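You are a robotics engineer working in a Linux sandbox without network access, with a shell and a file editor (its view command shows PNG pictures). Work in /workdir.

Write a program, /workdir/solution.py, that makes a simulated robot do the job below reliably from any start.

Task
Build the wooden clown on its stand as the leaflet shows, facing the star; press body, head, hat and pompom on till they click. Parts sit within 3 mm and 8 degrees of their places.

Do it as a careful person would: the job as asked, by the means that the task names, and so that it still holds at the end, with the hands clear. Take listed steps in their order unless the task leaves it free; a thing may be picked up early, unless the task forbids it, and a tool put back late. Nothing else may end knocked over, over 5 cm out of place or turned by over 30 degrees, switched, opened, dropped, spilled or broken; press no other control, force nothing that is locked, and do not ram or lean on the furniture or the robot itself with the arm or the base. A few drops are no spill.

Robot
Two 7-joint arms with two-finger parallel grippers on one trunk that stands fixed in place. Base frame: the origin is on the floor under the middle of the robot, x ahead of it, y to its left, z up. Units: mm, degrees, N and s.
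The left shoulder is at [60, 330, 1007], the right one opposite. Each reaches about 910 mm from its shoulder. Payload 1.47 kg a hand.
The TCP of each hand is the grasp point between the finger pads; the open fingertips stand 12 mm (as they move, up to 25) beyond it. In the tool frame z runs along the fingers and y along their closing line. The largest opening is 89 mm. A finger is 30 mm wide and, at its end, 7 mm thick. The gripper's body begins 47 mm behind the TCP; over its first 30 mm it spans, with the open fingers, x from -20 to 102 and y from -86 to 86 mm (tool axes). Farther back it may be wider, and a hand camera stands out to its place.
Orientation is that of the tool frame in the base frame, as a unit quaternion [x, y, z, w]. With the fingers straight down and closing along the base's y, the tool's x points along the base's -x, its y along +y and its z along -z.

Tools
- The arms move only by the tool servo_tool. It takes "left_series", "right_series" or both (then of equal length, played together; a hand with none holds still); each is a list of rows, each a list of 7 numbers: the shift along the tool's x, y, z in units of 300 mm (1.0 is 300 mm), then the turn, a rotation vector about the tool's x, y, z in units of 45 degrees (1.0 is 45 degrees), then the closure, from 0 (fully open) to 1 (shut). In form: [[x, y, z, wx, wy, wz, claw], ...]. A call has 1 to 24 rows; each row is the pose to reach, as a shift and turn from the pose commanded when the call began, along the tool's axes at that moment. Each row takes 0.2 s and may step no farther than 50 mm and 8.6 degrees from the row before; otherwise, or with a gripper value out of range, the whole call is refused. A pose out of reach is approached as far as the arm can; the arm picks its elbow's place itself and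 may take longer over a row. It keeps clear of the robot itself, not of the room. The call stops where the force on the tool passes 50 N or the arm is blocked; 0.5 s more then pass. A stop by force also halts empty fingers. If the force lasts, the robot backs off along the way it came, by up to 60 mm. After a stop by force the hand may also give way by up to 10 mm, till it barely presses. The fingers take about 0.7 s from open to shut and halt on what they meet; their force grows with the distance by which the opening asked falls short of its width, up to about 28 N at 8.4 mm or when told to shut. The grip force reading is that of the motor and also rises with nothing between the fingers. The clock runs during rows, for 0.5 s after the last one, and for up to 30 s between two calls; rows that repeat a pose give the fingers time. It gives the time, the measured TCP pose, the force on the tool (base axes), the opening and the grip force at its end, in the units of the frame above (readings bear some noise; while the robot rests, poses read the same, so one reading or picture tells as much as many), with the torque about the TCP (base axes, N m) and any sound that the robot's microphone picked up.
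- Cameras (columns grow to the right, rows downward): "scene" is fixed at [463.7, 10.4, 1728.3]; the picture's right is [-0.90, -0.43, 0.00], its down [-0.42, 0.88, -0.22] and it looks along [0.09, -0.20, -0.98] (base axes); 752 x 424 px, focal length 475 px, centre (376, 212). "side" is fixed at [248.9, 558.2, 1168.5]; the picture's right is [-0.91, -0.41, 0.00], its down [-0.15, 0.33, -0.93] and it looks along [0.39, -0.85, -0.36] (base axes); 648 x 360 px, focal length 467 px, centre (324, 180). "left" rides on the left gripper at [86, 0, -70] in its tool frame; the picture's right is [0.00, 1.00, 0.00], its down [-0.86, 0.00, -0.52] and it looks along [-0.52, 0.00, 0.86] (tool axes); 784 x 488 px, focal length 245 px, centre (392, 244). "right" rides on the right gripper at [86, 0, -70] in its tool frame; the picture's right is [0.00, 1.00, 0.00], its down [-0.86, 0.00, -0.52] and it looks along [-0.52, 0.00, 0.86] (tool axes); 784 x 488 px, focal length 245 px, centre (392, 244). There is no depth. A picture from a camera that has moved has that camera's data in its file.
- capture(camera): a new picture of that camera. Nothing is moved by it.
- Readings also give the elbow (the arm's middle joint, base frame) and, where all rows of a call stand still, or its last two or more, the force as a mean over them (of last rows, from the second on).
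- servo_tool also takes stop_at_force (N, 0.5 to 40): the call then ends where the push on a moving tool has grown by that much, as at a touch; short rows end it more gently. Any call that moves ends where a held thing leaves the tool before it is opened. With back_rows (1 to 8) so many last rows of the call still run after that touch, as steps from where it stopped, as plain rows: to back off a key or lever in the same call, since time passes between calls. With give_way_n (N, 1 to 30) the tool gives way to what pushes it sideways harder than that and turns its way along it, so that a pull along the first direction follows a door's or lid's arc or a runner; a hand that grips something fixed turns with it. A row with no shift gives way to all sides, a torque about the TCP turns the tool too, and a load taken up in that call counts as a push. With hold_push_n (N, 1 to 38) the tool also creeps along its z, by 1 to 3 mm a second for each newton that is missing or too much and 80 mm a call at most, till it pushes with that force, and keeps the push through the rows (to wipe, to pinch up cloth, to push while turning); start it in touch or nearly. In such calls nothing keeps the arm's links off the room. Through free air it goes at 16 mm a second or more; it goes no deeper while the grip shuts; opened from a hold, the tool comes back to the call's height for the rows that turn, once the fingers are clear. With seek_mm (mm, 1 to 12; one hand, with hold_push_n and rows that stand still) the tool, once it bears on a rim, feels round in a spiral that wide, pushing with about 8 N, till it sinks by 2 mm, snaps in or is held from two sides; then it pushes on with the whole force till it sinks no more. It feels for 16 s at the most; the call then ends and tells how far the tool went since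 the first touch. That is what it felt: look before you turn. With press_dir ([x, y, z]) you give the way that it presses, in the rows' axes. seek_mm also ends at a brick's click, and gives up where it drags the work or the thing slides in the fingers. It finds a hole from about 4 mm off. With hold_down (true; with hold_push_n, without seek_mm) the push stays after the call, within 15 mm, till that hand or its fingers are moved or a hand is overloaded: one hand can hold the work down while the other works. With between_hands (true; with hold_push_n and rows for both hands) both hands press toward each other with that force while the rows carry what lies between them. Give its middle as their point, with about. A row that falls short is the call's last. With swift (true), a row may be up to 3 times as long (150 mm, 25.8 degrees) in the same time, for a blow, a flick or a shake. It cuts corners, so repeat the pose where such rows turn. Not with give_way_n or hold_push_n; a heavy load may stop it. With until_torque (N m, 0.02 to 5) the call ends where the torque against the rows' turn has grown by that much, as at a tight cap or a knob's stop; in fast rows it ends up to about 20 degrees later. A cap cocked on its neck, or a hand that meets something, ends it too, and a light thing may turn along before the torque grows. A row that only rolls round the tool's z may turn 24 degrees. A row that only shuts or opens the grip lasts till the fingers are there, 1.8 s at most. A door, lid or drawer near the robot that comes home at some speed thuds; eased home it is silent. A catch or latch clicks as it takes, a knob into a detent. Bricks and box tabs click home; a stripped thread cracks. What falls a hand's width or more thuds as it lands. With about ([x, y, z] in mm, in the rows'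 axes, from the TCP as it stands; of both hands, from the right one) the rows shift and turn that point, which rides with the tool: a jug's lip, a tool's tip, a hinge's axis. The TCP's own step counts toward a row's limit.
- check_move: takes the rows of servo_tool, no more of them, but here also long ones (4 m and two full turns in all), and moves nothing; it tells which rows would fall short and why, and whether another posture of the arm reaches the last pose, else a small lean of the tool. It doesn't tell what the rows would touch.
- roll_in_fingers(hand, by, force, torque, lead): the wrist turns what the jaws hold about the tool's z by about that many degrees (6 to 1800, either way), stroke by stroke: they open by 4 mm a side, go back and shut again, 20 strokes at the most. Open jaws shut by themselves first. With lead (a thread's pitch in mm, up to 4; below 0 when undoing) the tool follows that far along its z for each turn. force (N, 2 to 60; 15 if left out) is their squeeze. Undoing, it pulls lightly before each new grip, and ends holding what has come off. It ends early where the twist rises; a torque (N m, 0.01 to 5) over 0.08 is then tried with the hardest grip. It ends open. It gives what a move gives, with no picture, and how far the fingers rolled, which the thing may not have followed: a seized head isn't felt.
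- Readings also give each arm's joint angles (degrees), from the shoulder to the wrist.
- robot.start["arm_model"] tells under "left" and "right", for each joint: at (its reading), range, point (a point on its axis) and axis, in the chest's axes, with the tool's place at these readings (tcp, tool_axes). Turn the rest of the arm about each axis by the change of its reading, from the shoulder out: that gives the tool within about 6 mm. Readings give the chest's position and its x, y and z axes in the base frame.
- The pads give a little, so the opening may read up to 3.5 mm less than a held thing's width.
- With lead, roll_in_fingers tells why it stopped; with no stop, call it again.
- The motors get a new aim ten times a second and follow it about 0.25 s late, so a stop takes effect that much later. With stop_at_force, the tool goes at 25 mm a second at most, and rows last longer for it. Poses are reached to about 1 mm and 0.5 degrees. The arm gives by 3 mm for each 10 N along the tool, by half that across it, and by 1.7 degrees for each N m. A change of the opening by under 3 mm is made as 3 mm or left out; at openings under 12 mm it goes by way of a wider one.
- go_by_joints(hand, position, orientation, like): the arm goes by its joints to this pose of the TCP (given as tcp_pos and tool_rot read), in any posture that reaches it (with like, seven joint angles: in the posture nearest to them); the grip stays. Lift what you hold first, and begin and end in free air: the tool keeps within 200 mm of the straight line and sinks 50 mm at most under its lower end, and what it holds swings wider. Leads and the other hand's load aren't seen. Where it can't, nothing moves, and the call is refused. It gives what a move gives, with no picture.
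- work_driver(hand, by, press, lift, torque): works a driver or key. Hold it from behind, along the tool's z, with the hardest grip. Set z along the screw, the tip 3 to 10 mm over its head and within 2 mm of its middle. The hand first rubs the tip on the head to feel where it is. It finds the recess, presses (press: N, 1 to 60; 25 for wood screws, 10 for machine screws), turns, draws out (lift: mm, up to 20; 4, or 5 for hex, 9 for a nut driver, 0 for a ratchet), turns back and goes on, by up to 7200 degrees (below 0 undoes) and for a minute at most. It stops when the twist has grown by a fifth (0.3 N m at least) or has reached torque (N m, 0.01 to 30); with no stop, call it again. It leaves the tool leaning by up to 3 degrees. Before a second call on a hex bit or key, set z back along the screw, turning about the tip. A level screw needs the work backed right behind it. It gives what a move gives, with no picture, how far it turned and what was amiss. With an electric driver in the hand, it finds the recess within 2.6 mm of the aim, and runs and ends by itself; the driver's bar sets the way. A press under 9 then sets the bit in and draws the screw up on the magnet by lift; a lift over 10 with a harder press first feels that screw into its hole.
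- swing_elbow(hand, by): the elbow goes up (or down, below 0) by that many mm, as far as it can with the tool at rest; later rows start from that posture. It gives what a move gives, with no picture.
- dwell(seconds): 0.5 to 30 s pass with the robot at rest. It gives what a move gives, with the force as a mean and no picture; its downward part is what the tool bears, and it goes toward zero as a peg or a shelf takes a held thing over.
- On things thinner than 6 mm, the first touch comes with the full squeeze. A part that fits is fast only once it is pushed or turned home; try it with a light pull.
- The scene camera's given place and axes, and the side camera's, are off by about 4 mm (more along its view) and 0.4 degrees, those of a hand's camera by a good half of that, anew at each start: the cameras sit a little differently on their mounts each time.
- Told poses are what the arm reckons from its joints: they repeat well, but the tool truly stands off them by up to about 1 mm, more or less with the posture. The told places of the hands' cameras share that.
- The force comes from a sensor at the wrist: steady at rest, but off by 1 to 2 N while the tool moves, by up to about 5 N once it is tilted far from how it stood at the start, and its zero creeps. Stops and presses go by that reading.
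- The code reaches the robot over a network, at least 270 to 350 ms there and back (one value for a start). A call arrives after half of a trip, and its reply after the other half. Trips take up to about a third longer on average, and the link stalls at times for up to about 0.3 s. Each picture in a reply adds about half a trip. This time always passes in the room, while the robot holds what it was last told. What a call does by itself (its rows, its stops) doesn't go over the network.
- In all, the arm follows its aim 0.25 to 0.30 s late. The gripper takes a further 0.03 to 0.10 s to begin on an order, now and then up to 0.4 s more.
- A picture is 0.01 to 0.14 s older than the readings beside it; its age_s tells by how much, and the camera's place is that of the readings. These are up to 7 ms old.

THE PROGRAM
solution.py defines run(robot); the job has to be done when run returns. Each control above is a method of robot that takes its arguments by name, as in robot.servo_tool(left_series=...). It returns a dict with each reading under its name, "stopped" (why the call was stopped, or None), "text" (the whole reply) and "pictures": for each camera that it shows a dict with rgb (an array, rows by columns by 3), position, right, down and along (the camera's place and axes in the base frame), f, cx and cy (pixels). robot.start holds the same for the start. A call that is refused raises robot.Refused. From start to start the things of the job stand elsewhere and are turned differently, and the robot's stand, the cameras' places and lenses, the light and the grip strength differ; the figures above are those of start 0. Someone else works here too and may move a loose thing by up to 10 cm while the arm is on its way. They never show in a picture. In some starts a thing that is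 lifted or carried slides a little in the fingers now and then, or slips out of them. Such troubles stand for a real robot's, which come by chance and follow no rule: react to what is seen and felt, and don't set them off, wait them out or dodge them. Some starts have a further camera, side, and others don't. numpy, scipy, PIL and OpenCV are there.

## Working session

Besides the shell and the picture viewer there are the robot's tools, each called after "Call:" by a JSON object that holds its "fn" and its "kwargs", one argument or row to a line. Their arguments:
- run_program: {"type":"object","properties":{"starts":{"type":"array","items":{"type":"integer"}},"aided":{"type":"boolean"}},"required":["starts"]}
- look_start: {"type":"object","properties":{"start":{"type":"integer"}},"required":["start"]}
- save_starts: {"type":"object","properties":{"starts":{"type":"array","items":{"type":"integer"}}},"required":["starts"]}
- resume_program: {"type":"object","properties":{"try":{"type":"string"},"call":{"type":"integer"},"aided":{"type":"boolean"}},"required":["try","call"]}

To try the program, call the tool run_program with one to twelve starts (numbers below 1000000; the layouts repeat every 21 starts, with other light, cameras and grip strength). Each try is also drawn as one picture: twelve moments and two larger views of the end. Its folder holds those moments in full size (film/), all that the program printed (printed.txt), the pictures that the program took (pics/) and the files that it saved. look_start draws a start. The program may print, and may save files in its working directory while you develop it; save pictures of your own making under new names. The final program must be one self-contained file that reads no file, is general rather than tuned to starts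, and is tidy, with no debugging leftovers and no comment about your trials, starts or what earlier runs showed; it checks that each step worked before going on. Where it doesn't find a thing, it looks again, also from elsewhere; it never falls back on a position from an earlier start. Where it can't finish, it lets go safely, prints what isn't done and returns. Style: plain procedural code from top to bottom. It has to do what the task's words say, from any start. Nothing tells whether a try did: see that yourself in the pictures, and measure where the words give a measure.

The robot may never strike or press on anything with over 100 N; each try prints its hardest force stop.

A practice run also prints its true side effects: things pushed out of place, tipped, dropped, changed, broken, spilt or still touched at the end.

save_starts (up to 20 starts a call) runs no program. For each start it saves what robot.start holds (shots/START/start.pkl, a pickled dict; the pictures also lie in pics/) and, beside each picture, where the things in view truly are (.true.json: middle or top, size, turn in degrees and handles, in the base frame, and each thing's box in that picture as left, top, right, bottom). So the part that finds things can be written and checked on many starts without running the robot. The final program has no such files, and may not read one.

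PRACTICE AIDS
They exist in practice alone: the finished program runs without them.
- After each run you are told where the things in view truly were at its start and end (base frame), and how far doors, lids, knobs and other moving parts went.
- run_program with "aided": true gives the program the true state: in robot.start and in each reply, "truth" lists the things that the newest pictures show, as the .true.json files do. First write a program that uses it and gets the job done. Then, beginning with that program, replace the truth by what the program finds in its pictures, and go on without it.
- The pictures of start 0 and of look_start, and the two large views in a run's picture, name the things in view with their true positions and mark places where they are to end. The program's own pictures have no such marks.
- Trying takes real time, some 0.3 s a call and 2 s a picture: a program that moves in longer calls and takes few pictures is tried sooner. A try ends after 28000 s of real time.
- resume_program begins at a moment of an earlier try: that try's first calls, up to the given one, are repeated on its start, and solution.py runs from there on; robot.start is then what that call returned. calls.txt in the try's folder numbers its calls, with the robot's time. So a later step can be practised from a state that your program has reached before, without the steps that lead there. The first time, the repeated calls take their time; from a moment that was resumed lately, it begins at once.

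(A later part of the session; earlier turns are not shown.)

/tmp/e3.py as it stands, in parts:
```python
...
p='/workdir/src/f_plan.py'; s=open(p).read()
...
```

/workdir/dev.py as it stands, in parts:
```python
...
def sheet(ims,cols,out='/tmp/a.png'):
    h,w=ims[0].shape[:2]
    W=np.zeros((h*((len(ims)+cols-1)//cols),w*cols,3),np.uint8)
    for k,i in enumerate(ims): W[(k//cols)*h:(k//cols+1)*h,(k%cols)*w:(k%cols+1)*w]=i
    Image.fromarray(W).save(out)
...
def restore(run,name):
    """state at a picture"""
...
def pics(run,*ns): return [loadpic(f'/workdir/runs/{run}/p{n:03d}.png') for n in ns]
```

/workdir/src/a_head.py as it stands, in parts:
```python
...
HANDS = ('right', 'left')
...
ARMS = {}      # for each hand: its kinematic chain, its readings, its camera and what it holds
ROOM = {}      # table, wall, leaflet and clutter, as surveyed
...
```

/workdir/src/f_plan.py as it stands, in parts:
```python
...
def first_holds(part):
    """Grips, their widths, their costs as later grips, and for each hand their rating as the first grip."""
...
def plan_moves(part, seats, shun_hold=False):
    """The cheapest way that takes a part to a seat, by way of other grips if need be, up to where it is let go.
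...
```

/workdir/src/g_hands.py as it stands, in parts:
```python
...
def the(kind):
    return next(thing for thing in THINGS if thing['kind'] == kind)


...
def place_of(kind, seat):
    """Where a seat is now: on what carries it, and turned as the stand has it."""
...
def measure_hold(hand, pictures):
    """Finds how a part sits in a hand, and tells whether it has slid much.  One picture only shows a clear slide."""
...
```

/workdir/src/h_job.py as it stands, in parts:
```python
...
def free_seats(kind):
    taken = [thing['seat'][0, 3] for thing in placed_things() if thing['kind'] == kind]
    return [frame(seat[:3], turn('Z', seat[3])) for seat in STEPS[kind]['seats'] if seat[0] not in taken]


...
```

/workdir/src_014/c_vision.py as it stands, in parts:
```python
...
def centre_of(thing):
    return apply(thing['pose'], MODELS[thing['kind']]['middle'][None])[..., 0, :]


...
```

Call:
{"fn": "run_program", "kwargs": {
  "starts": [0,1,2,3,4,5,6,7,8,9,10,12],
  "aided": true
}}

```text
start 0: the program ran to its end; ended at 1601 s after 936 calls; force stops 0; side effects: none; picture: runs/015_start0/film.png
truly, at the start (base frame, mm): doll stand middle [660.0, -175.0, 777.0], turned -168.0 degrees; clown shoe middle [775.0, -90.0, 747.0], turned 135.0 degrees; ankle frill middle [559.0, -165.0, 744.0], turned 176.0 degrees; striped leg bead middle [650.0, 77.0, 752.0], turned -154.0 degrees; clown arm middle [504.0, -75.0, 745.0], turned -81.0 degrees; clown shoe middle [739.0, -407.0, 747.0], turned 143.0 degrees; ankle frill middle [565.0, -252.0, 744.0], turned 79.0 degrees; striped leg bead middle [513.0, -242.0, 752.0], turned -79.0 degrees; clown arm middle [568.0, 100.0, 745.0], turned 151.0 degrees; neck ruff middle [546.0, -413.0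, 744.0], turned -92.0 degrees; yarn hair ring middle [740.0, -287.0, 744.0], turned -79.0 degrees; wooden balloon middle [725.0, 17.0, 801.0], turned -90.0 degrees; clown body middle [677.0, -62.0, 759.0], turned 81.0 degrees; clown head middle [631.0, -269.0, 756.0], turned 119.0 degrees; clown hat middle [541.0, -330.0, 756.0], turned 13.0 degrees; pompom middle [663.0, -442.0, 748.0], turned -4.0 degrees
truly, at the end (base frame, mm): doll stand middle [659.0, -175.0, 777.0], turned -169.0 degrees; clown shoe middle [642.0, -169.0, 760.0], turned -170.0 degrees; ankle frill middle [644.0, -178.0, 771.0], turned -134.0 degrees; striped leg bead middle [644.0, -178.0, 787.0], turned 134.0 degrees; clown arm middle [695.0, -168.0, 840.0], turned 11.0 degrees; clown shoe middle [671.0, -162.0, 760.0], turned -170.0 degrees; ankle frill middle [673.0, -172.0, 771.0], turned 56.0 degrees; striped leg bead middle [674.0, -172.0, 787.0], turned 44.0 degrees; clown arm middle [622.0, -184.0, 840.0], turned -165.0 degrees; neck ruff middle [658.0, -175.0, 857.0], turned -3.0 degrees; yarn hair ring middle [659.0, -174.0, 906.0], turned 151.0 degrees; wooden balloon middle [623.0, -207.0, 800.0], turned 10.0 degrees; clown body middle [659.0, -175.0, 837.0], turned -168.0 degrees; clown head middle [658.0, -172.0, 891.0], turned -167.0 degrees; clown hat middle [659.0, -175.0, 927.0], turned 29.0 degrees; pompom middle [659.0, -175.0, 944.0], turned 88.0 degrees
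the arm has slid in the fingers
the arm has slid in the fingers
the balloon missed its peg
the clown is built

start 1: the program ran to its end; ended at 1156 s after 643 calls; force stops 0; side effects: none; picture: runs/015_start1/film.png
truly, at the start (base frame, mm): doll stand middle [677.0, -168.0, 777.0], turned -107.0 degrees; clown shoe middle [760.0, -48.0, 747.0], turned -97.0 degrees; ankle frill middle [784.0, -197.0, 744.0], turned 35.0 degrees; striped leg bead middle [535.0, -209.0, 752.0], turned 138.0 degrees; clown arm middle [537.0, -249.0, 752.0], turned -148.0 degrees; clown shoe middle [581.0, -70.0, 747.0], turned 67.0 degrees; ankle frill middle [698.0, -68.0, 744.0], turned 155.0 degrees; striped leg bead middle [561.0, 91.0, 752.0], turned -44.0 degrees; clown arm middle [676.0, -383.0, 750.0], turned -13.0 degrees; neck ruff middle [534.0, -343.0, 744.0], turned 154.0 degrees; yarn hair ring middle [777.0, -475.0, 744.0], turned -125.0 degrees; wooden balloon middle [725.0, 17.0, 801.0], turned -90.0 degrees; clown body middle [672.0, -472.0, 759.0], turned 106.0 degrees; clown head middle [775.0, -343.0, 756.0], turned -22.0 degrees; clown hat middle [605.0, -387.0, 756.0], turned 151.0 degrees; pompom middle [654.0, -292.0, 748.0], turned 61.0 degrees
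truly, at the end (base frame, mm): doll stand middle [677.0, -170.0, 777.0], turned -107.0 degrees; clown shoe middle [663.0, -182.0, 760.0], turned -106.0 degrees; ankle frill middle [672.0, -185.0, 771.0], turned 37.0 degrees; striped leg bead middle [672.0, -185.0, 787.0], turned 84.0 degrees; clown arm middle [666.0, -206.0, 840.0], turned -106.0 degrees; clown shoe middle [672.0, -153.0, 760.0], turned -106.0 degrees; ankle frill middle [681.0, -156.0, 771.0], turned 166.0 degrees; striped leg bead middle [682.0, -156.0, 787.0], turned 124.0 degrees; clown arm middle [689.0, -134.0, 840.0], turned 70.0 degrees; neck ruff middle [677.0, -170.0, 857.0], turned -126.0 degrees; yarn hair ring middle [777.0, -475.0, 744.0], turned -125.0 degrees; wooden balloon middle [725.0, 17.0, 801.0], turned -90.0 degrees; clown body middle [677.0, -170.0, 837.0], turned -107.0 degrees; clown head middle [831.0, -266.0, 764.0], turned 100.0 degrees; clown hat middle [605.0, -387.0, 756.0], turned 151.0 degrees; pompom middle [654.0, -292.0, 748.0], turned 61.0 degrees
no free way for the right arm
no hand gets at the head
no hand gets at the head
no hand gets at the head
no hand gets at the head
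no hand gets at the head
no hand gets at the head
no hand gets at the head
no hand gets at the head
no hand gets at the head
no hand gets at the head
no hand gets at the head
no hand gets at the head
no hand gets at the head
no hand gets at the head
no hand gets at the head
no hand gets at the head
no hand gets at the head
no hand gets at the head
no hand gets at the head
no hand gets at the head
no hand gets at the head
no hand gets at the head
not done: the balloon is not mounted
not done: the head is not mounted
not done: the hair is not mounted
not done: the hat is not mounted
not done: the pompom is not mounted
the clown is not finished

start 2: the program ran to its end; ended at 1631 s after 915 calls; force stops 0; side effects: none; picture: runs/015_start2/film.png
truly, at the start (base frame, mm): doll stand middle [680.0, -122.0, 777.0], turned -96.0 degrees; clown shoe middle [568.0, 151.0, 747.0], turned 13.0 degrees; ankle frill middle [528.0, -79.0, 744.0], turned 133.0 degrees; striped leg bead middle [815.0, 58.0, 752.0], turned -47.0 degrees; clown arm middle [615.0, -28.0, 750.0], turned 7.0 degrees; clown shoe middle [545.0, -156.0, 747.0], turned -36.0 degrees; ankle frill middle [582.0, -44.0, 744.0], turned 42.0 degrees; striped leg bead middle [682.0, -5.0, 752.0], turned -60.0 degrees; clown arm middle [726.0, -37.0, 750.0], turned -46.0 degrees; neck ruff middle [578.0, -306.0, 744.0], turned -85.0 degrees; yarn hair ring middle [585.0, -232.0, 744.0], turned -106.0 degrees; wooden balloon middle [725.0, 67.0, 801.0], turned -90.0 degrees; clown body middle [758.0, -255.0, 759.0], turned 90.0 degrees; clown head middle [713.0, -326.0, 756.0], turned 66.0 degrees; clown hat middle [548.0, -388.0, 756.0], turned 32.0 degrees; pompom middle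 [648.0, 124.0, 748.0], turned 103.0 degrees
truly, at the end (base frame, mm): doll stand middle [682.0, -123.0, 777.0], turned -96.0 degrees; clown shoe middle [674.0, -107.0, 760.0], turned -96.0 degrees; ankle frill middle [684.0, -109.0, 771.0], turned -46.0 degrees; striped leg bead middle [681.0, -138.0, 787.0], turned -8.0 degrees; clown arm middle [685.0, -86.0, 840.0], turned 86.0 degrees; clown shoe middle [671.0, -138.0, 760.0], turned -96.0 degrees; ankle frill middle [681.0, -139.0, 771.0], turned 132.0 degrees; striped leg bead middle [684.0, -109.0, 787.0], turned -75.0 degrees; clown arm middle [678.0, -161.0, 840.0], turned -96.0 degrees; neck ruff middle [683.0, -124.0, 857.0], turned 63.0 degrees; yarn hair ring middle [683.0, -124.0, 905.0], turned -42.0 degrees; wooden balloon middle [703.0, -164.0, 800.0], turned 19.0 degrees; clown body middle [682.0, -123.0, 837.0], turned -96.0 degrees; clown head middle [680.0, -123.0, 891.0], turned -96.0 degrees; clown hat middle [684.0, -123.0, 926.0], turned 69.0 degrees; pompom middle [684.0, -123.0, 943.0], turned 63.0 degrees
the clown is built

start 3: the program ran to its end; ended at 1889 s after 1045 calls; force stops 0; side effects: clown pompom on the floor; picture: runs/015_start3/film.png
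truly, at the start (base frame, mm): doll stand middle [700.0, -95.0, 777.0], turned -90.0 degrees; clown shoe middle [631.0, -101.0, 747.0], turned 0.0 degrees; ankle frill middle [499.0, -104.0, 744.0], turned 89.0 degrees; striped leg bead middle [550.0, -195.0, 752.0], turned 173.0 degrees; clown arm middle [573.0, 175.0, 745.0], turned 116.0 degrees; clown shoe middle [777.0, 5.0, 747.0], turned 13.0 degrees; ankle frill middle [790.0, -111.0, 744.0], turned 124.0 degrees; striped leg bead middle [698.0, -230.0, 752.0], turned 25.0 degrees; clown arm middle [610.0, 106.0, 747.0], turned -3.0 degrees; neck ruff middle [688.0, -403.0, 744.0], turned -39.0 degrees; yarn hair ring middle [759.0, -294.0, 744.0], turned -136.0 degrees; wooden balloon middle [725.0, 67.0, 801.0], turned -90.0 degrees; clown body middle [571.0, -117.0, 759.0], turned 178.0 degrees; clown head middle [776.0, -229.0, 756.0], turned -41.0 degrees; clown hat middle [616.0, -296.0, 756.0], turned -162.0 degrees; pompom middle [764.0, -372.0, 748.0], turned 48.0 degrees
truly, at the end (base frame, mm): doll stand middle [694.0, -86.0, 777.0], turned -89.0 degrees; clown shoe middle [685.0, -102.0, 760.0], turned -89.0 degrees; ankle frill middle [694.0, -72.0, 771.0], turned 81.0 degrees; striped leg bead middle [695.0, -101.0, 787.0], turned 158.0 degrees; clown arm middle [693.0, -49.0, 840.0], turned 93.0 degrees; clown shoe middle [683.0, -71.0, 760.0], turned -89.0 degrees; ankle frill middle [694.0, -101.0, 771.0], turned 60.0 degrees; striped leg bead middle [694.0, -72.0, 787.0], turned 53.0 degrees; clown arm middle [696.0, -124.0, 840.0], turned -86.0 degrees; neck ruff middle [694.0, -86.0, 857.0], turned 105.0 degrees; yarn hair ring middle [696.0, -87.0, 905.0], turned -134.0 degrees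; wooden balloon middle [725.0, 67.0, 801.0], turned -90.0 degrees; clown body middle [694.0, -86.0, 837.0], turned -89.0 degrees; clown head middle [692.0, -87.0, 891.0], turned -88.0 degrees; clown hat middle [697.0, -87.0, 926.0], turned -79.0 degrees; pompom middle [110.0, 148.0, 8.0], turned 164.0 degrees
the shoe has slid in the fingers
the shoe has slid in the fingers
the head has slid in the fingers
the pompom has slid in the fingers
the pompom missed its peg
the pompom slipped out of the right hand
the right arm was stopped on its way
no hand gets at the pompom
no hand gets at the pompom
no hand gets at the pompom
no hand gets at the pompom
no hand gets at the pompom
no hand gets at the pompom
no hand gets at the pompom
no hand gets at the pompom
no hand gets at the pompom
no hand gets at the pompom
no hand gets at the pompom
no hand gets at the pompom
no hand gets at the pompom
no hand gets at the pompom
no hand gets at the pompom
no hand gets at the pompom
not done: the balloon is not mounted
not done: the pompom is not mounted
the clown is not finished

start 4: the program ran to its end; ended at 875 s after 496 calls; force stops 0; side effects: clown arm is still touched; picture: runs/015_start4/film.png
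truly, at the start (base frame, mm): doll stand middle [698.0, -105.0, 777.0], turned 173.0 degrees; clown shoe middle [524.0, 100.0, 747.0], turned 141.0 degrees; ankle frill middle [537.0, -43.0, 744.0], turned -142.0 degrees; striped leg bead middle [692.0, 136.0, 752.0], turned -63.0 degrees; clown arm middle [759.0, 50.0, 750.0], turned -176.0 degrees; clown shoe middle [829.0, -401.0, 747.0], turned 166.0 degrees; ankle frill middle [581.0, -315.0, 744.0], turned 121.0 degrees; striped leg bead middle [569.0, 165.0, 752.0], turned 154.0 degrees; clown arm middle [636.0, -38.0, 750.0], turned 73.0 degrees; neck ruff middle [539.0, -379.0, 744.0], turned -173.0 degrees; yarn hair ring middle [551.0, -180.0, 744.0], turned 29.0 degrees; wooden balloon middle [725.0, 67.0, 801.0], turned -90.0 degrees; clown body middle [674.0, -209.0, 759.0], turned 86.0 degrees; clown head middle [765.0, -288.0, 756.0], turned -108.0 degrees; clown hat middle [658.0, -382.0, 756.0], turned -40.0 degrees; pompom middle [796.0, -59.0, 748.0], turned 101.0 degrees
truly, at the end (base frame, mm): doll stand middle [601.0, -30.0, 777.0], turned 178.0 degrees; clown shoe middle [586.0, -19.0, 760.0], turned -176.0 degrees; ankle frill middle [616.0, -31.0, 771.0], turned -40.0 degrees; striped leg bead middle [586.0, -30.0, 787.0], turned -51.0 degrees; clown arm middle [759.0, 50.0, 750.0], turned -176.0 degrees; clown shoe middle [619.0, -21.0, 760.0], turned 161.0 degrees; ankle frill middle [587.0, -29.0, 771.0], turned 139.0 degrees; striped leg bead middle [616.0, -31.0, 787.0], turned 94.0 degrees; clown arm middle [100.0, 91.0, 152.0], turned 89.0 degrees; neck ruff middle [539.0, -379.0, 744.0], turned -173.0 degrees; yarn hair ring middle [551.0, -180.0, 744.0], turned 29.0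 degrees; wooden balloon middle [725.0, 67.0, 801.0], turned -90.0 degrees; clown body middle [601.0, -30.0, 837.0], turned 178.0 degrees; clown head middle [765.0, -288.0, 756.0], turned -108.0 degrees; clown hat middle [658.0, -382.0, 756.0], turned -40.0 degrees; pompom middle [796.0, -59.0, 748.0], turned 101.0 degrees
the stand is not where it was
the arm is nowhere to be seen
no hand gets at the arm
no hand gets at the arm
no hand gets at the arm
no hand gets at the arm
no hand gets at the arm
no hand gets at the arm
no hand gets at the arm
no hand gets at the arm
no hand gets at the arm
no hand gets at the arm
no hand gets at the arm
no hand gets at the arm
no hand gets at the arm
no hand gets at the arm
no hand gets at the arm
no hand gets at the arm
no hand gets at the arm
no hand gets at the arm
no hand gets at the arm
no hand gets at the arm
no hand gets at the arm
not done: the balloon is not mounted
not done: the head is not mounted
not done: the ruff is not mounted
not done: the hair is not mounted
not done: the hat is not mounted
not done: the arm is not mounted
not done: the arm is not mounted
not done: the pompom is not mounted
the clown is not finished

start 5: the program ran to its end; ended at 1570 s after 906 calls; force stops 0; side effects: none; picture: runs/015_start5/film.png
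truly, at the start (base frame, mm): doll stand middle [669.0, -18.0, 777.0], turned -80.0 degrees; clown shoe middle [545.0, -324.0, 747.0], turned 89.0 degrees; ankle frill middle [781.0, -59.0, 744.0], turned -60.0 degrees; striped leg bead middle [673.0, 180.0, 752.0], turned -120.0 degrees; clown arm middle [569.0, 57.0, 750.0], turned 125.0 degrees; clown shoe middle [797.0, -199.0, 747.0], turned 175.0 degrees; ankle frill middle [743.0, -185.0, 744.0], turned 81.0 degrees; striped leg bead middle [576.0, 176.0, 752.0], turned 77.0 degrees; clown arm middle [774.0, 105.0, 745.0], turned 171.0 degrees; neck ruff middle [613.0, -143.0, 744.0], turned 21.0 degrees; yarn hair ring middle [566.0, -216.0, 744.0], turned -176.0 degrees; wooden balloon middle [725.0, 117.0, 801.0], turned -90.0 degrees; clown body middle [643.0, -296.0, 759.0], turned -94.0 degrees; clown head middle [750.0, -292.0, 756.0], turned -152.0 degrees; clown hat middle [765.0, -110.0, 756.0], turned -74.0 degrees; pompom middle [588.0, 53.0, 748.0], turned 108.0 degrees
truly, at the end (base frame, mm): doll stand middle [669.0, -20.0, 777.0], turned -80.0 degrees; clown shoe middle [657.0, -7.0, 760.0], turned -80.0 degrees; ankle frill middle [667.0, -5.0, 771.0], turned -178.0 degrees; striped leg bead middle [667.0, -6.0, 787.0], turned -161.0 degrees; clown arm middle [664.0, 17.0, 840.0], turned 97.0 degrees; clown shoe middle [663.0, -36.0, 760.0], turned -80.0 degrees; ankle frill middle [672.0, -35.0, 771.0], turned -169.0 degrees; striped leg bead middle [672.0, -35.0, 787.0], turned 90.0 degrees; clown arm middle [676.0, -57.0, 840.0], turned -80.0 degrees; neck ruff middle [669.0, -20.0, 857.0], turned 19.0 degrees; yarn hair ring middle [669.0, -20.0, 905.0], turned -79.0 degrees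; wooden balloon middle [705.0, -60.0, 800.0], turned 19.0 degrees; clown body middle [669.0, -20.0, 837.0], turned -80.0 degrees; clown head middle [667.0, -21.0, 891.0], turned -80.0 degrees; clown hat middle [670.0, -20.0, 926.0], turned -70.0 degrees; pompom middle [670.0, -20.0, 943.0], turned 31.0 degrees
no hand gets at the arm
no hand gets at the arm
no hand gets at the arm
the clown is built

start 6: the program ran to its end; ended at 1844 s after 1019 calls; force stops 0; side effects: none; picture: runs/015_start6/film.png
truly, at the start (base frame, mm): doll stand middle [726.0, -87.0, 777.0], turned -112.0 degrees; clown shoe middle [730.0, 54.0, 747.0], turned -53.0 degrees; ankle frill middle [539.0, 210.0, 744.0], turned -160.0 degrees; striped leg bead middle [622.0, 188.0, 752.0], turned 95.0 degrees; clown arm middle [551.0, 17.0, 751.0], turned -8.0 degrees; clown shoe middle [792.0, 56.0, 747.0], turned -134.0 degrees; ankle frill middle [599.0, -30.0, 744.0], turned -104.0 degrees; striped leg bead middle [769.0, -213.0, 752.0], turned -173.0 degrees; clown arm middle [566.0, -17.0, 752.0], turned 114.0 degrees; neck ruff middle [584.0, -174.0, 744.0], turned -121.0 degrees; yarn hair ring middle [620.0, -385.0, 744.0], turned -45.0 degrees; wooden balloon middle [725.0, 117.0, 801.0], turned -90.0 degrees; clown body middle [717.0, -344.0, 759.0], turned 173.0 degrees; clown head middle [555.0, -270.0, 756.0], turned 72.0 degrees; clown hat middle [657.0, -219.0, 756.0], turned 1.0 degrees; pompom middle [674.0, 47.0, 748.0], turned -152.0 degrees
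truly, at the end (base frame, mm): doll stand middle [724.0, -89.0, 777.0], turned -113.0 degrees; clown shoe middle [709.0, -99.0, 760.0], turned -112.0 degrees; ankle frill middle [718.0, -102.0, 771.0], turned 128.0 degrees; striped leg bead middle [731.0, -74.0, 787.0], turned 102.0 degrees; clown arm middle [709.0, -123.0, 840.0], turned -116.0 degrees; clown shoe middle [721.0, -71.0, 760.0], turned -112.0 degrees; ankle frill middle [731.0, -75.0, 771.0], turned -115.0 degrees; striped leg bead middle [719.0, -102.0, 787.0], turned -54.0 degrees; clown arm middle [738.0, -54.0, 840.0], turned 70.0 degrees; neck ruff middle [724.0, -88.0, 857.0], turned 166.0 degrees; yarn hair ring middle [725.0, -88.0, 905.0], turned 68.0 degrees; wooden balloon middle [732.0, -141.0, 800.0], turned 8.0 degrees; clown body middle [724.0, -89.0, 837.0], turned -113.0 degrees; clown head middle [722.0, -88.0, 891.0], turned -110.0 degrees; clown hat middle [725.0, -89.0, 926.0], turned 92.0 degrees; pompom middle [725.0, -89.0, 943.0], turned -21.0 degrees
no free way for the right arm
the pompom missed its peg
the clown is built

start 7: the program did not end by itself; ended at 1150 s after 646 calls; force stops 0; side effects: clown head is still touched; picture: runs/015_start7/film.png
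truly, at the start (base frame, mm): doll stand middle [631.0, -70.0, 777.0], turned 158.0 degrees; clown shoe middle [518.0, -112.0, 747.0], turned -65.0 degrees; ankle frill middle [632.0, -171.0, 744.0], turned -98.0 degrees; striped leg bead middle [592.0, 30.0, 752.0], turned -10.0 degrees; clown arm middle [530.0, 112.0, 745.0], turned -9.0 degrees; clown shoe middle [768.0, -54.0, 747.0], turned -170.0 degrees; ankle frill middle [755.0, -305.0, 744.0], turned 45.0 degrees; striped leg bead middle [781.0, -168.0, 752.0], turned -26.0 degrees; clown arm middle [639.0, 124.0, 750.0], turned 70.0 degrees; neck ruff middle [527.0, -270.0, 744.0], turned -81.0 degrees; yarn hair ring middle [539.0, -342.0, 744.0], turned -176.0 degrees; wooden balloon middle [725.0, 67.0, 801.0], turned -90.0 degrees; clown body middle [790.0, 21.0, 759.0], turned -2.0 degrees; clown head middle [606.0, -265.0, 756.0], turned 174.0 degrees; clown hat middle [705.0, -173.0, 756.0], turned 108.0 degrees; pompom middle [715.0, -390.0, 748.0], turned -99.0 degrees
truly, at the end (base frame, mm): doll stand middle [631.0, -70.0, 777.0], turned 158.0 degrees; clown shoe middle [621.0, -55.0, 760.0], turned 157.0 degrees; ankle frill middle [645.0, -75.0, 771.0], turned 176.0 degrees; striped leg bead middle [645.0, -75.0, 787.0], turned 49.0 degrees; clown arm middle [666.0, -84.0, 840.0], turned -22.0 degrees; clown shoe middle [649.0, -66.0, 760.0], turned 157.0 degrees; ankle frill middle [617.0, -64.0, 771.0], turned 35.0 degrees; striped leg bead middle [617.0, -64.0, 787.0], turned -148.0 degrees; clown arm middle [597.0, -55.0, 840.0], turned 158.0 degrees; neck ruff middle [631.0, -69.0, 857.0], turned -54.0 degrees; yarn hair ring middle [539.0, -342.0, 744.0], turned -176.0 degrees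; wooden balloon middle [725.0, 67.0, 801.0], turned -90.0 degrees; clown body middle [631.0, -70.0, 837.0], turned 158.0 degrees; clown head middle [631.0, -67.0, 920.0], turned -165.0 degrees; clown hat middle [705.0, -173.0, 756.0], turned 108.0 degrees; pompom middle [715.0, -390.0, 748.0], turned -99.0 degrees
the shoe slipped out of the right hand
the body has slid in the fingers
the head has slid in the fingers

start 8: the program ran to its end; ended at 978 s after 534 calls; force stops 0; side effects: none; picture: runs/015_start8/film.png
truly, at the start (base frame, mm): doll stand middle [700.0, -45.0, 777.0], turned -90.0 degrees; clown shoe middle [532.0, -30.0, 747.0], turned -112.0 degrees; ankle frill middle [757.0, 46.0, 744.0], turned 51.0 degrees; striped leg bead middle [603.0, -167.0, 752.0], turned -131.0 degrees; clown arm middle [629.0, -257.0, 745.0], turned 43.0 degrees; clown shoe middle [668.0, -142.0, 747.0], turned 74.0 degrees; ankle frill middle [665.0, 190.0, 744.0], turned 106.0 degrees; striped leg bead middle [616.0, 52.0, 752.0], turned -128.0 degrees; clown arm middle [578.0, -12.0, 745.0], turned 38.0 degrees; neck ruff middle [762.0, -195.0, 744.0], turned -171.0 degrees; yarn hair ring middle [597.0, -34.0, 744.0], turned -3.0 degrees; wooden balloon middle [725.0, 117.0, 801.0], turned -90.0 degrees; clown body middle [637.0, -326.0, 759.0], turned -154.0 degrees; clown head middle [772.0, -46.0, 756.0], turned -122.0 degrees; clown hat middle [750.0, -295.0, 756.0], turned 22.0 degrees; pompom middle [510.0, 89.0, 748.0], turned 103.0 degrees
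truly, at the end (base frame, mm): doll stand middle [701.0, -47.0, 777.0], turned -91.0 degrees; clown shoe middle [692.0, -61.0, 760.0], turned -91.0 degrees; ankle frill middle [702.0, -31.0, 771.0], turned -77.0 degrees; striped leg bead middle [701.0, -62.0, 787.0], turned -147.0 degrees; clown arm middle [701.0, -84.0, 840.0], turned -93.0 degrees; clown shoe middle [691.0, -31.0, 760.0], turned -91.0 degrees; ankle frill middle [701.0, -61.0, 771.0], turned 101.0 degrees; striped leg bead middle [701.0, -32.0, 787.0], turned 14.0 degrees; clown arm middle [762.0, 127.0, 745.0], turned -61.0 degrees; neck ruff middle [762.0, -195.0, 744.0], turned -171.0 degrees; yarn hair ring middle [597.0, -34.0, 744.0], turned -3.0 degrees; wooden balloon middle [725.0, 117.0, 801.0], turned -89.0 degrees; clown body middle [701.0, -47.0, 837.0], turned -91.0 degrees; clown head middle [772.0, -46.0, 756.0], turned -122.0 degrees; clown hat middle [750.0, -295.0, 756.0], turned 22.0 degrees; pompom middle [510.0, 89.0, 748.0], turned 103.0 degrees
the shoe is not where it was
the arm slipped out of the left hand
no hand gets at the arm
no hand gets at the arm
no hand gets at the arm
no hand gets at the arm
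no hand gets at the arm
no hand gets at the arm
no hand gets at the arm
no hand gets at the arm
no hand gets at the arm
no hand gets at the arm
no hand gets at the arm
no hand gets at the arm
no hand gets at the arm
no hand gets at the arm
no hand gets at the arm
no hand gets at the arm
no hand gets at the arm
no hand gets at the arm
no hand gets at the arm
no hand gets at the arm
no hand gets at the arm
not done: the balloon is not mounted
not done: the head is not mounted
not done: the ruff is not mounted
not done: the hair is not mounted
not done: the hat is not mounted
not done: the arm is not mounted
not done: the pompom is not mounted
the clown is not finished

start 9: the program ran to its end; ended at 1684 s after 937 calls; force stops 0; side effects: none; picture: runs/015_start9/film.png
truly, at the start (base frame, mm): doll stand middle [706.0, -52.0, 777.0], turned -92.0 degrees; clown shoe middle [568.0, -361.0, 747.0], turned 70.0 degrees; ankle frill middle [596.0, -208.0, 744.0], turned 27.0 degrees; striped leg bead middle [629.0, -121.0, 752.0], turned 100.0 degrees; clown arm middle [756.0, 69.0, 745.0], turned -135.0 degrees; clown shoe middle [705.0, -143.0, 747.0], turned 89.0 degrees; ankle frill middle [527.0, -141.0, 744.0], turned -56.0 degrees; striped leg bead middle [567.0, -58.0, 752.0], turned -111.0 degrees; clown arm middle [586.0, 179.0, 750.0], turned 4.0 degrees; neck ruff middle [681.0, -313.0, 744.0], turned 120.0 degrees; yarn hair ring middle [785.0, -309.0, 744.0], turned 75.0 degrees; wooden balloon middle [725.0, 117.0, 801.0], turned -90.0 degrees; clown body middle [815.0, -104.0, 759.0], turned 149.0 degrees; clown head middle [702.0, -185.0, 756.0], turned 73.0 degrees; clown hat middle [774.0, -240.0, 756.0], turned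 171.0 degrees; pompom middle [628.0, 41.0, 748.0], turned -1.0 degrees
truly, at the end (base frame, mm): doll stand middle [704.0, -51.0, 777.0], turned -92.0 degrees; clown shoe middle [694.0, -66.0, 760.0], turned -92.0 degrees; ankle frill middle [705.0, -37.0, 771.0], turned 56.0 degrees; striped leg bead middle [704.0, -67.0, 787.0], turned 92.0 degrees; clown arm middle [702.0, -89.0, 840.0], turned -95.0 degrees; clown shoe middle [695.0, -36.0, 760.0], turned -93.0 degrees; ankle frill middle [704.0, -66.0, 771.0], turned -135.0 degrees; striped leg bead middle [704.0, -37.0, 787.0], turned 13.0 degrees; clown arm middle [709.0, -14.0, 840.0], turned 79.0 degrees; neck ruff middle [703.0, -51.0, 857.0], turned -90.0 degrees; yarn hair ring middle [704.0, -51.0, 905.0], turned 128.0 degrees; wooden balloon middle [732.0, -90.0, 800.0], turned 15.0 degrees; clown body middle [704.0, -51.0, 837.0], turned -93.0 degrees; clown head middle [701.0, -51.0, 891.0], turned -92.0 degrees; clown hat middle [705.0, -51.0, 926.0], turned -103.0 degrees; pompom middle [705.0, -51.0, 943.0], turned 70.0 degrees
the bead is not where it was
the clown is built

start 10: the program ran to its end; ended at 2697 s after 1453 calls; force stops 0; side effects: none; picture: runs/015_start10/film.png
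truly, at the start (base frame, mm): doll stand middle [698.0, -131.0, 777.0], turned -89.0 degrees; clown shoe middle [577.0, -15.0, 747.0], turned -2.0 degrees; ankle frill middle [563.0, -169.0, 744.0], turned 151.0 degrees; striped leg bead middle [522.0, -66.0, 752.0], turned -155.0 degrees; clown arm middle [715.0, 70.0, 750.0], turned 127.0 degrees; clown shoe middle [544.0, -218.0, 747.0], turned -102.0 degrees; ankle frill middle [597.0, -88.0, 744.0], turned -163.0 degrees; striped leg bead middle [806.0, -165.0, 752.0], turned -71.0 degrees; clown arm middle [646.0, 143.0, 757.0], turned -36.0 degrees; neck ruff middle [725.0, -369.0, 744.0], turned -32.0 degrees; yarn hair ring middle [742.0, -237.0, 744.0], turned 69.0 degrees; wooden balloon middle [725.0, 117.0, 801.0], turned -90.0 degrees; clown body middle [819.0, -14.0, 759.0], turned 102.0 degrees; clown head middle [531.0, -317.0, 756.0], turned 96.0 degrees; clown hat middle [643.0, -262.0, 756.0], turned -94.0 degrees; pompom middle [646.0, 197.0, 748.0], turned -110.0 degrees
truly, at the end (base frame, mm): doll stand middle [701.0, -128.0, 777.0], turned -89.0 degrees; clown shoe middle [691.0, -142.0, 760.0], turned -89.0 degrees; ankle frill middle [701.0, -112.0, 771.0], turned -179.0 degrees; striped leg bead middle [701.0, -113.0, 787.0], turned -149.0 degrees; clown arm middle [699.0, -90.0, 840.0], turned 91.0 degrees; clown shoe middle [690.0, -112.0, 760.0], turned -89.0 degrees; ankle frill middle [701.0, -142.0, 771.0], turned -45.0 degrees; striped leg bead middle [701.0, -142.0, 787.0], turned 167.0 degrees; clown arm middle [700.0, -165.0, 840.0], turned -93.0 degrees; neck ruff middle [700.0, -128.0, 857.0], turned 168.0 degrees; yarn hair ring middle [701.0, -128.0, 905.0], turned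 49.0 degrees; wooden balloon middle [725.0, 117.0, 801.0], turned -90.0 degrees; clown body middle [701.0, -128.0, 837.0], turned -89.0 degrees; clown head middle [698.0, -128.0, 891.0], turned -89.0 degrees; clown hat middle [702.0, -128.0, 926.0], turned -107.0 degrees; pompom middle [590.0, -93.0, 748.0], turned 46.0 degrees
the bead has slid in the fingers
the bead has slid in the fingers
the left hand got no hold of the arm
the arm has slid in the fingers
the left hand got no hold of the arm
the pompom missed its peg
the pompom has slid in the fingers
the pompom missed its peg
the pompom missed its peg
the pompom missed its peg
the pompom is not seen in the right hand
the pompom slipped out of the right hand
the pompom missed its peg
the pompom missed its peg
the pompom missed its peg
the pompom missed its peg
the pompom missed its peg
the pompom missed its peg
not done: the balloon is not mounted
not done: the pompom is not mounted
the clown is not finished

start 12: the program ran to its end; ended at 848 s after 430 calls; force stops 0; side effects: none; picture: runs/015_start12/film.png
truly, at the start (base frame, mm): doll stand middle [700.0, -145.0, 777.0], turned -90.0 degrees; clown shoe middle [776.0, -308.0, 747.0], turned -132.0 degrees; ankle frill middle [650.0, -52.0, 744.0], turned -60.0 degrees; striped leg bead middle [560.0, 121.0, 752.0], turned -8.0 degrees; clown arm middle [613.0, -110.0, 745.0], turned 32.0 degrees; clown shoe middle [805.0, -83.0, 747.0], turned 122.0 degrees; ankle frill middle [565.0, -444.0, 744.0], turned -180.0 degrees; striped leg bead middle [594.0, -215.0, 752.0], turned -74.0 degrees; clown arm middle [747.0, -229.0, 745.0], turned 134.0 degrees; neck ruff middle [626.0, -293.0, 744.0], turned -80.0 degrees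; yarn hair ring middle [798.0, -166.0, 744.0], turned -35.0 degrees; wooden balloon middle [725.0, 17.0, 801.0], turned -90.0 degrees; clown body middle [654.0, -451.0, 759.0], turned -116.0 degrees; clown head middle [560.0, -306.0, 756.0], turned 2.0 degrees; clown hat middle [573.0, -162.0, 756.0], turned 29.0 degrees; pompom middle [693.0, -51.0, 748.0], turned 95.0 degrees
truly, at the end (base frame, mm): doll stand middle [700.0, -145.0, 777.0], turned -90.0 degrees; clown shoe middle [689.0, -130.0, 761.0], turned -90.0 degrees; ankle frill middle [650.0, -52.0, 744.0], turned -60.0 degrees; striped leg bead middle [560.0, 121.0, 752.0], turned -8.0 degrees; clown arm middle [613.0, -110.0, 745.0], turned 32.0 degrees; clown shoe middle [884.0, 36.0, 746.0], turned 76.0 degrees; ankle frill middle [565.0, -444.0, 744.0], turned -180.0 degrees; striped leg bead middle [594.0, -215.0, 752.0], turned -74.0 degrees; clown arm middle [747.0, -229.0, 745.0], turned 134.0 degrees; neck ruff middle [626.0, -293.0, 744.0], turned -80.0 degrees; yarn hair ring middle [798.0, -166.0, 744.0], turned -35.0 degrees; wooden balloon middle [863.0, 135.0, 749.0], turned -137.0 degrees; clown body middle [654.0, -451.0, 759.0], turned -116.0 degrees; clown head middle [560.0, -306.0, 756.0], turned 2.0 degrees; clown hat middle [573.0, -162.0, 756.0], turned 29.0 degrees; pompom middle [693.0, -51.0, 748.0], turned 95.0 degrees
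the shoe slipped out of the right hand
no hand gets at the shoe
no hand gets at the shoe
no hand gets at the shoe
no hand gets at the shoe
no hand gets at the shoe
the shoe is not where it was
the shoe is nowhere to be seen
the shoe is nowhere to be seen
not done: the balloon is not mounted
not done: the body is not mounted
not done: the head is not mounted
not done: the ruff is not mounted
not done: the hair is not mounted
not done: the hat is not mounted
not done: the shoe is not mounted
not done: the arm is not mounted
not done: the arm is not mounted
not done: the bead is not mounted
not done: the frill is not mounted
not done: the frill is not mounted
not done: the pompom is not mounted
not done: the bead is not mounted
the clown is not finished
```

```bash
cd /workdir; tail -5 runs/015_start7/printed.txt; tail -12 runs/015_start7/log.txt | cut -c1-220; tail -3 runs/015_start7/calls.txt | cut -c1-200; echo ---1; ./lg 015_start1 2 | grep -n -A28 "SEAT ruff" | cut -c1-200 | grep -v -E "glide|picture"; for i in 0 1 2 3 5 6 9 10; do tail -1 runs/015_start$i/log.txt | cut -c1-12; done | tr '\n' ' '
```

```text
the shoe slipped out of the right hand
the body has slid in the fingers
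the head has slid in the fingers
[1142|167] picture p169 left head mount
[1142|167] route left by [0, np.int32(29), np.int32(1)] of 58 tries 0
[1145|167] hop left [711.   73.7 933.8] q [ 19.  27.   6. 105.  37.   7. -50.] dq [-0.  0.  0. -0.  1. -0. -1.] None
[1147|167] hop left [651.    1.1 913.9] q [  25.   35.    2.  121.   -8.  -44. -101.] dq [-1. -0.  1.  0.  0.  0. -1.] None
[1148|167] watch left no. 0 cost 7.6 range 105 slope 66 azimuth -25
[1148|168] picture p170 left head mount
[1148|168] picture p171 right head mount
[1148|168]   spin head by 42 votes 1.95 against 0.09
[1148|168]   spin head by 42 votes 1.95 against 0.22
[1148|168]   rival score 1.32 support 0.85 against 1.32 0.86 <err [ 0.7 -1.1 -0.1] tilt 1/1 yaw -0>
[1148|168] hold head 3 support 0.86 of 451 score 1.32 shift [ 1.2 -0.3 -0.7] turn [37.5 -0.4 -1.5] <err [ 0.7 -1.  -0.1] tilt 2/1 yaw 0>  SLID marked 1.95
[1148|168] SETBACK the head has slid in the fingers
644 1148.4 s dwell
645 1148.8 s capture
646 1149.4 s capture
---1
933:[1058|190] SEAT ruff side 0.5 height 0.2 tilt 1.9 spin 0.0 None TRUE [ 0. 0. 117.] size [53.0, 53.0, 8.0] tilt 1 yaw -19
934-[1058|192] route left by [0, np.int32(4), np.int32(174), np.int32(1)] of 208 tries 89
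935-[1062|192] hop left [549.6 -78.8 861.8] q [ 56. 43. -5. 122. 32. -56. -58.] dq [ 0. -0. -0. -0. -0. 0. 0.] None
936-[1064|192] hop left [ 661.2 180.1 1122.1] q [ 22. -3. -7. 124. 7. 1. -39.] dq [ 1. -0. -2. 0. -3. -0. 2.] None
937-[1066|192] hop left [ 420. 380. 1080.] q [ -9. -39. -1. 139. 3. 60. -11.] dq [ 1. -0. -0. 0. -1. -0. 0.] None
938-[1068|192] route right by [0, np.int32(41), np.int32(1)] of 57 tries 2
939-[1070|192] hop right [ 729.6 -337.7 1137. ] q [-17. 7. 15. 118. -9. -12. -28.] dq [-1. 0. 0. -0. -6. 0. 5.] None
940-[1072|192] hop right [ 710. -330.3 840.3] q [ 18. 39. -10. 91. -45. 51. -24.] dq [-1. 0. 1. -0. -1. 0. 1.] None
941-[1074|192] watch right no. 0 cost 5.6 range 152 slope 51 azimuth -71
943-[1074|193] route right by [0, np.int32(30), np.int32(1)] of 55 tries 5
944-[1077|193] hop right [ 676.3 -312.6 954.3] q [ -6. 18. 10. 101. -7. 46. 33.] dq [ 1. -0. -1. 0. 1. -0. -0.] None
945-[1079|193] hop right [ 731.3 -292.6 828.3] q [-16. 39. 14. 97. 59. 33. 52.] dq [ 0. -0. -0. 0. 1. 0. -0.] None
946-[1081|193] watch right no. 0 cost 6.5 range 119 slope 59 azimuth 36
948-[1081|194] route right by [0, np.int32(2), np.int32(1)] of 54 tries 0
949-[1083|194] hop right [ 730.6 -292.4 868.3] q [-15. 34. 13. 98. 57. 36. 56.] dq [ 0. 0. -0. 0. 0. -0. -0.] None
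950-[1085|194] hop right [ 709.2 -308.5 817.4] q [-2. 42. 2. 83. 7. 53. 27.] dq [ 0. 0. -0. -0. 0. 0. -0.] None
951-[1086|194] watch right no. 0 cost 8.3 range 126 slope 12 azimuth 100
953-[1086|194] candidate head [ 843.1 -329.8 765.4] tilt 29 score -0.84 support 0.16
954-[1086|195] spin head by 66 votes -0.32 against -0.66
955-[1086|195] settle head tilt 171 support 0.15 score -0.17 -> ['-1 0.18 -0.11']
956-[1086|195] inspected head score -0.11 <err [-52.1 -70.9 5.4] tilt 180/82 yaw 150>
957-[1086|195] route right by [0, np.int32(4), np.int32(1)] of 49 tries 7
958-[1090|195] hop right [ 709.6 -308.8 907.5] q [-1. 36. 1. 77. 7. 64. 28.] dq [ 0. 0. -0. -0. 0. -0. -0.] None
959-[1092|195] hop right [ 734.8 -397.2 864.9] q [ 15. 33. -24. 107. -39. 8. -24.] dq [-0. -0. 1. -0. -0. 0. -0.] None
960-[1093|195] watch right no. 0 cost 3.2 range 105 slope 30 azimuth -42
[1600|238] h [1155|219] h [1630|252] h [1888|378] h [1568|252] h [1843|290] h [1682|250] h [2696|489] h 
```

```bash
cd /workdir && free -m; cat /sys/fs/cgroup/memory.max /sys/fs/cgroup/memory.peak /sys/fs/cgroup/memory.events 2>/dev/null; dmesg 2>/dev/null | tail -5; cat > /tmp/t5.py <<'EOF'
exec(open('/workdir/dev.py').read())
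import resource
restore('015_start7','p171'); ps=pics('015_start7',169,170,171)
print('rss',resource.getrusage(0).ru_maxrss/1e3)
measure_hold('right',ps); part=ARMS['right']['load']; ARMS['right']['width']=46.4
t0=time.process_time()
ms=plan_moves(part,[place_of('head',s) for s in free_seats('head')])
print([m['action'] for m in ms],time.process_time()-t0,'rss',resource.getrusage(0).ru_maxrss/1e3)
EOF
timeout 300 ./py /tmp/t5.py
```

```text
               total        used        free      shared  buff/cache   available
Mem:            3984         362        3045          13         814        3622
Swap:              0           0           0
rss 160.804
[0|1]   spin head by 42 votes 1.95 against 0.09
[0|2]   spin head by 42 votes 1.95 against 0.22
[0|2]   rival score 1.32 support 0.85 against 1.32 0.86 <err [ 0.71 -1.1  -0.07] tilt 1/1 yaw -0>
[0|2] hold head 3 support 0.86 of 451 score 1.32 shift [ 1.24 -0.34 -0.71] turn [37.52 -0.43 -1.53] <err [ 0.72 -1.02 -0.13] tilt 2/1 yaw 0>  SLID marked 1.95
[0|11] plan head right total 13.3 first 0.0 grips 1589 124
['pass', 'mount'] 9.144296387 rss 699.056
```

```bash
cd /workdir && ./lg 015_start1 2 1090 1160 | grep -v -E "glide|hop|route|no hand" | cut -c1-170 | head -40; ./py - <<'EOF'
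exec(open('/workdir/dev.py').read())
fs=sorted(glob.glob('/workdir/runs/015_start1/p[0-9]*.png'))[-6:]
print(fs[0],fs[-1])
sheet([cv2.resize(np.array(Image.open(f).convert('RGB')),None,fx=.6,fy=.6,interpolation=cv2.INTER_AREA) for f in fs],3)
EOF
```

```text
[1093|195] watch right no. 0 cost 3.2 range 105 slope 30 azimuth -42
[1093|195] picture p160 right ruff mount
[1100|196] watch right no. 0 cost 4.3 range 105 slope 47 azimuth 78
[1100|196] picture p161 right ruff mount
[1104|196] watch right no. 0 cost 6.3 range 105 slope 25 azimuth -139
[1104|196] picture p162 right ruff mount
[1104|198] spin head by 48 votes -0.01 against -0.54
[1104|198] spin head by 36 votes -0.01 against -0.45
[1104|198] spin head by 42 votes -0.01 against -0.49
[1104|198] spin head by -60 votes -0.01 against -0.27
[1104|198] candidate head [ 823.5 -260.8 762.7] tilt 110 score 0.99 support 0.53
[1104|198] candidate head [ 823.3 -261.7 763.6] tilt 81 score 1.18 support 0.67
[1104|198] candidate head [ 841. -444.9 763.2] tilt 105 score -0.65 support 0.35
[1104|198] candidate head [ 841. -341. 762.2] tilt 123 score -0.86 support 0.14
[1104|200] spin head by -66 votes 0.00 against -0.44
[1104|201] spin head by -42 votes -0.02 against -0.29
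[1104|201] candidate head [ 823.5 -261.2 763.7] tilt 82 score 1.42 support 0.82
[1104|201] candidate head [ 832.7 -249.3 763.8] tilt 111 score 0.62 support 0.25
[1104|201] candidate head [ 842.5 -330.4 777.8] tilt 153 score -0.79 support 0.21
[1104|201] candidate head [ 840.1 -334.7 769. ] tilt 98 score 0.46 support 0.24
[1104|201] found again head [ 823.5 -261.2 763.7] score 1.42 <err [-0.9 -0.6 0.7] tilt 82/82 yaw -1>
[1116|202] watch right no. 0 cost 8.6 range 142 slope 53 azimuth -51
[1116|202] picture p163 right ruff mount
[1125|203] watch right no. 0 cost 7.2 range 114 slope 60 azimuth 50
[1125|203] picture p164 right ruff mount
[1134|203] watch right no. 0 cost 8.7 range 105 slope 11 azimuth 118
[1134|204] picture p165 right ruff mount
[1134|204] spin head by -42 votes 0.68 against -0.52
[1134|204] spin head by -54 votes 0.69 against -0.49
[1134|204] spin head by -54 votes 0.69 against -0.49
[1134|205] candidate head [ 823.6 -261.2 763.6] tilt 82 score 1.29 support 0.79
[1134|205] spin head by -54 votes 0.69 against -0.49
[1134|205] inspected head score 1.29 <err [-0.8 -0.5 0.5] tilt 82/82 yaw -7>
/workdir/runs/015_start1/p160.png /workdir/runs/015_start1/p165.png
```

View /tmp/a.png

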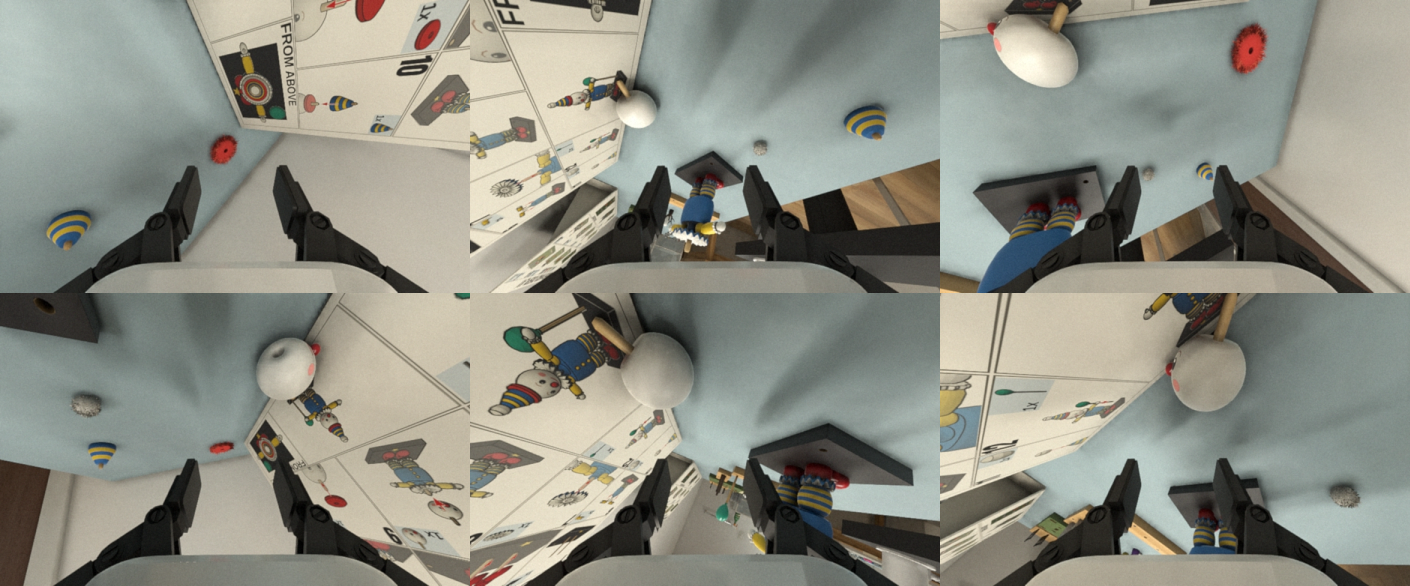

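```bash
cd /workdir && grep -h "\] room" runs/015_start*/log.txt | cut -c1-75; cat > /tmp/t6.py <<'EOF'
exec(open('/workdir/dev.py').read())
restore('015_start1','p165'); ps=pics('015_start1',163,164,165)
part=the('head'); print(centre_of(part),part['pose'][:3,2], np.interp([-300,-260,-200],*ROOM['leaflet']))
g,w,s,picks=first_holds(part)
print({h:(np.isfinite(picks[h][0]).sum(),picks[h][0].min()) for h in HANDS},len(g))
ms=plan_moves(part,[place_of('head',s) for s in free_seats('head')]); print([m['action'] for m in ms])
EOF
./py /tmp/t6.py
```

```text
[88|45] room 490.0 -590.0 856.0 clutter 6236 found 17 stand 1.45 balloon 1.
[84|36] room 490.0 -588.0 843.2 clutter 8195 found 17 rack 1.95 stand 1.52 
[85|36] room 490.0 -486.0 854.0 clutter 4406 found 17 rack 1.83 stand 1.51 
[83|42] room 490.0 -588.0 856.0 clutter 6179 found 17 stand 1.51 balloon 1.
[85|40] room 490.0 -538.0 856.0 clutter 5370 found 17 rack 1.97 stand 1.54 
[83|37] room 490.0 -538.0 856.0 clutter 5507 found 17 rack 1.94 stand 1.52 
[85|35] room 490.0 -538.0 858.0 clutter 5451 found 17 rack 1.94 stand 1.50 
[82|37] room 490.0 -490.0 856.0 clutter 4231 found 17 rack 1.99 stand 1.48 
[87|42] room 488.0 -488.0 854.0 clutter 4434 found 17 rack 1.99 stand 1.50 
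[88|36] room 490.0 -538.0 856.0 clutter 5387 found 17 rack 1.98 stand 1.43 
[87|35] room 490.0 -488.0 836.0 clutter 4351 found 17 rack 2.00 stand 1.53 
[89|37] room 490.0 -490.0 856.0 clutter 4310 found 17 rack 1.99 stand 1.51 
[ 823.55 -261.25  763.69] [ 0.57 -0.81  0.14] [843.2 843.2 846. ]
{'right': (np.int64(1), np.float64(1.2388826347585455)), 'left': (np.int64(0), np.float64(inf))} 1572
[0|18] plan head right total 18.7 first 1.2 grips 1572 135
['pick', 'set down']
```

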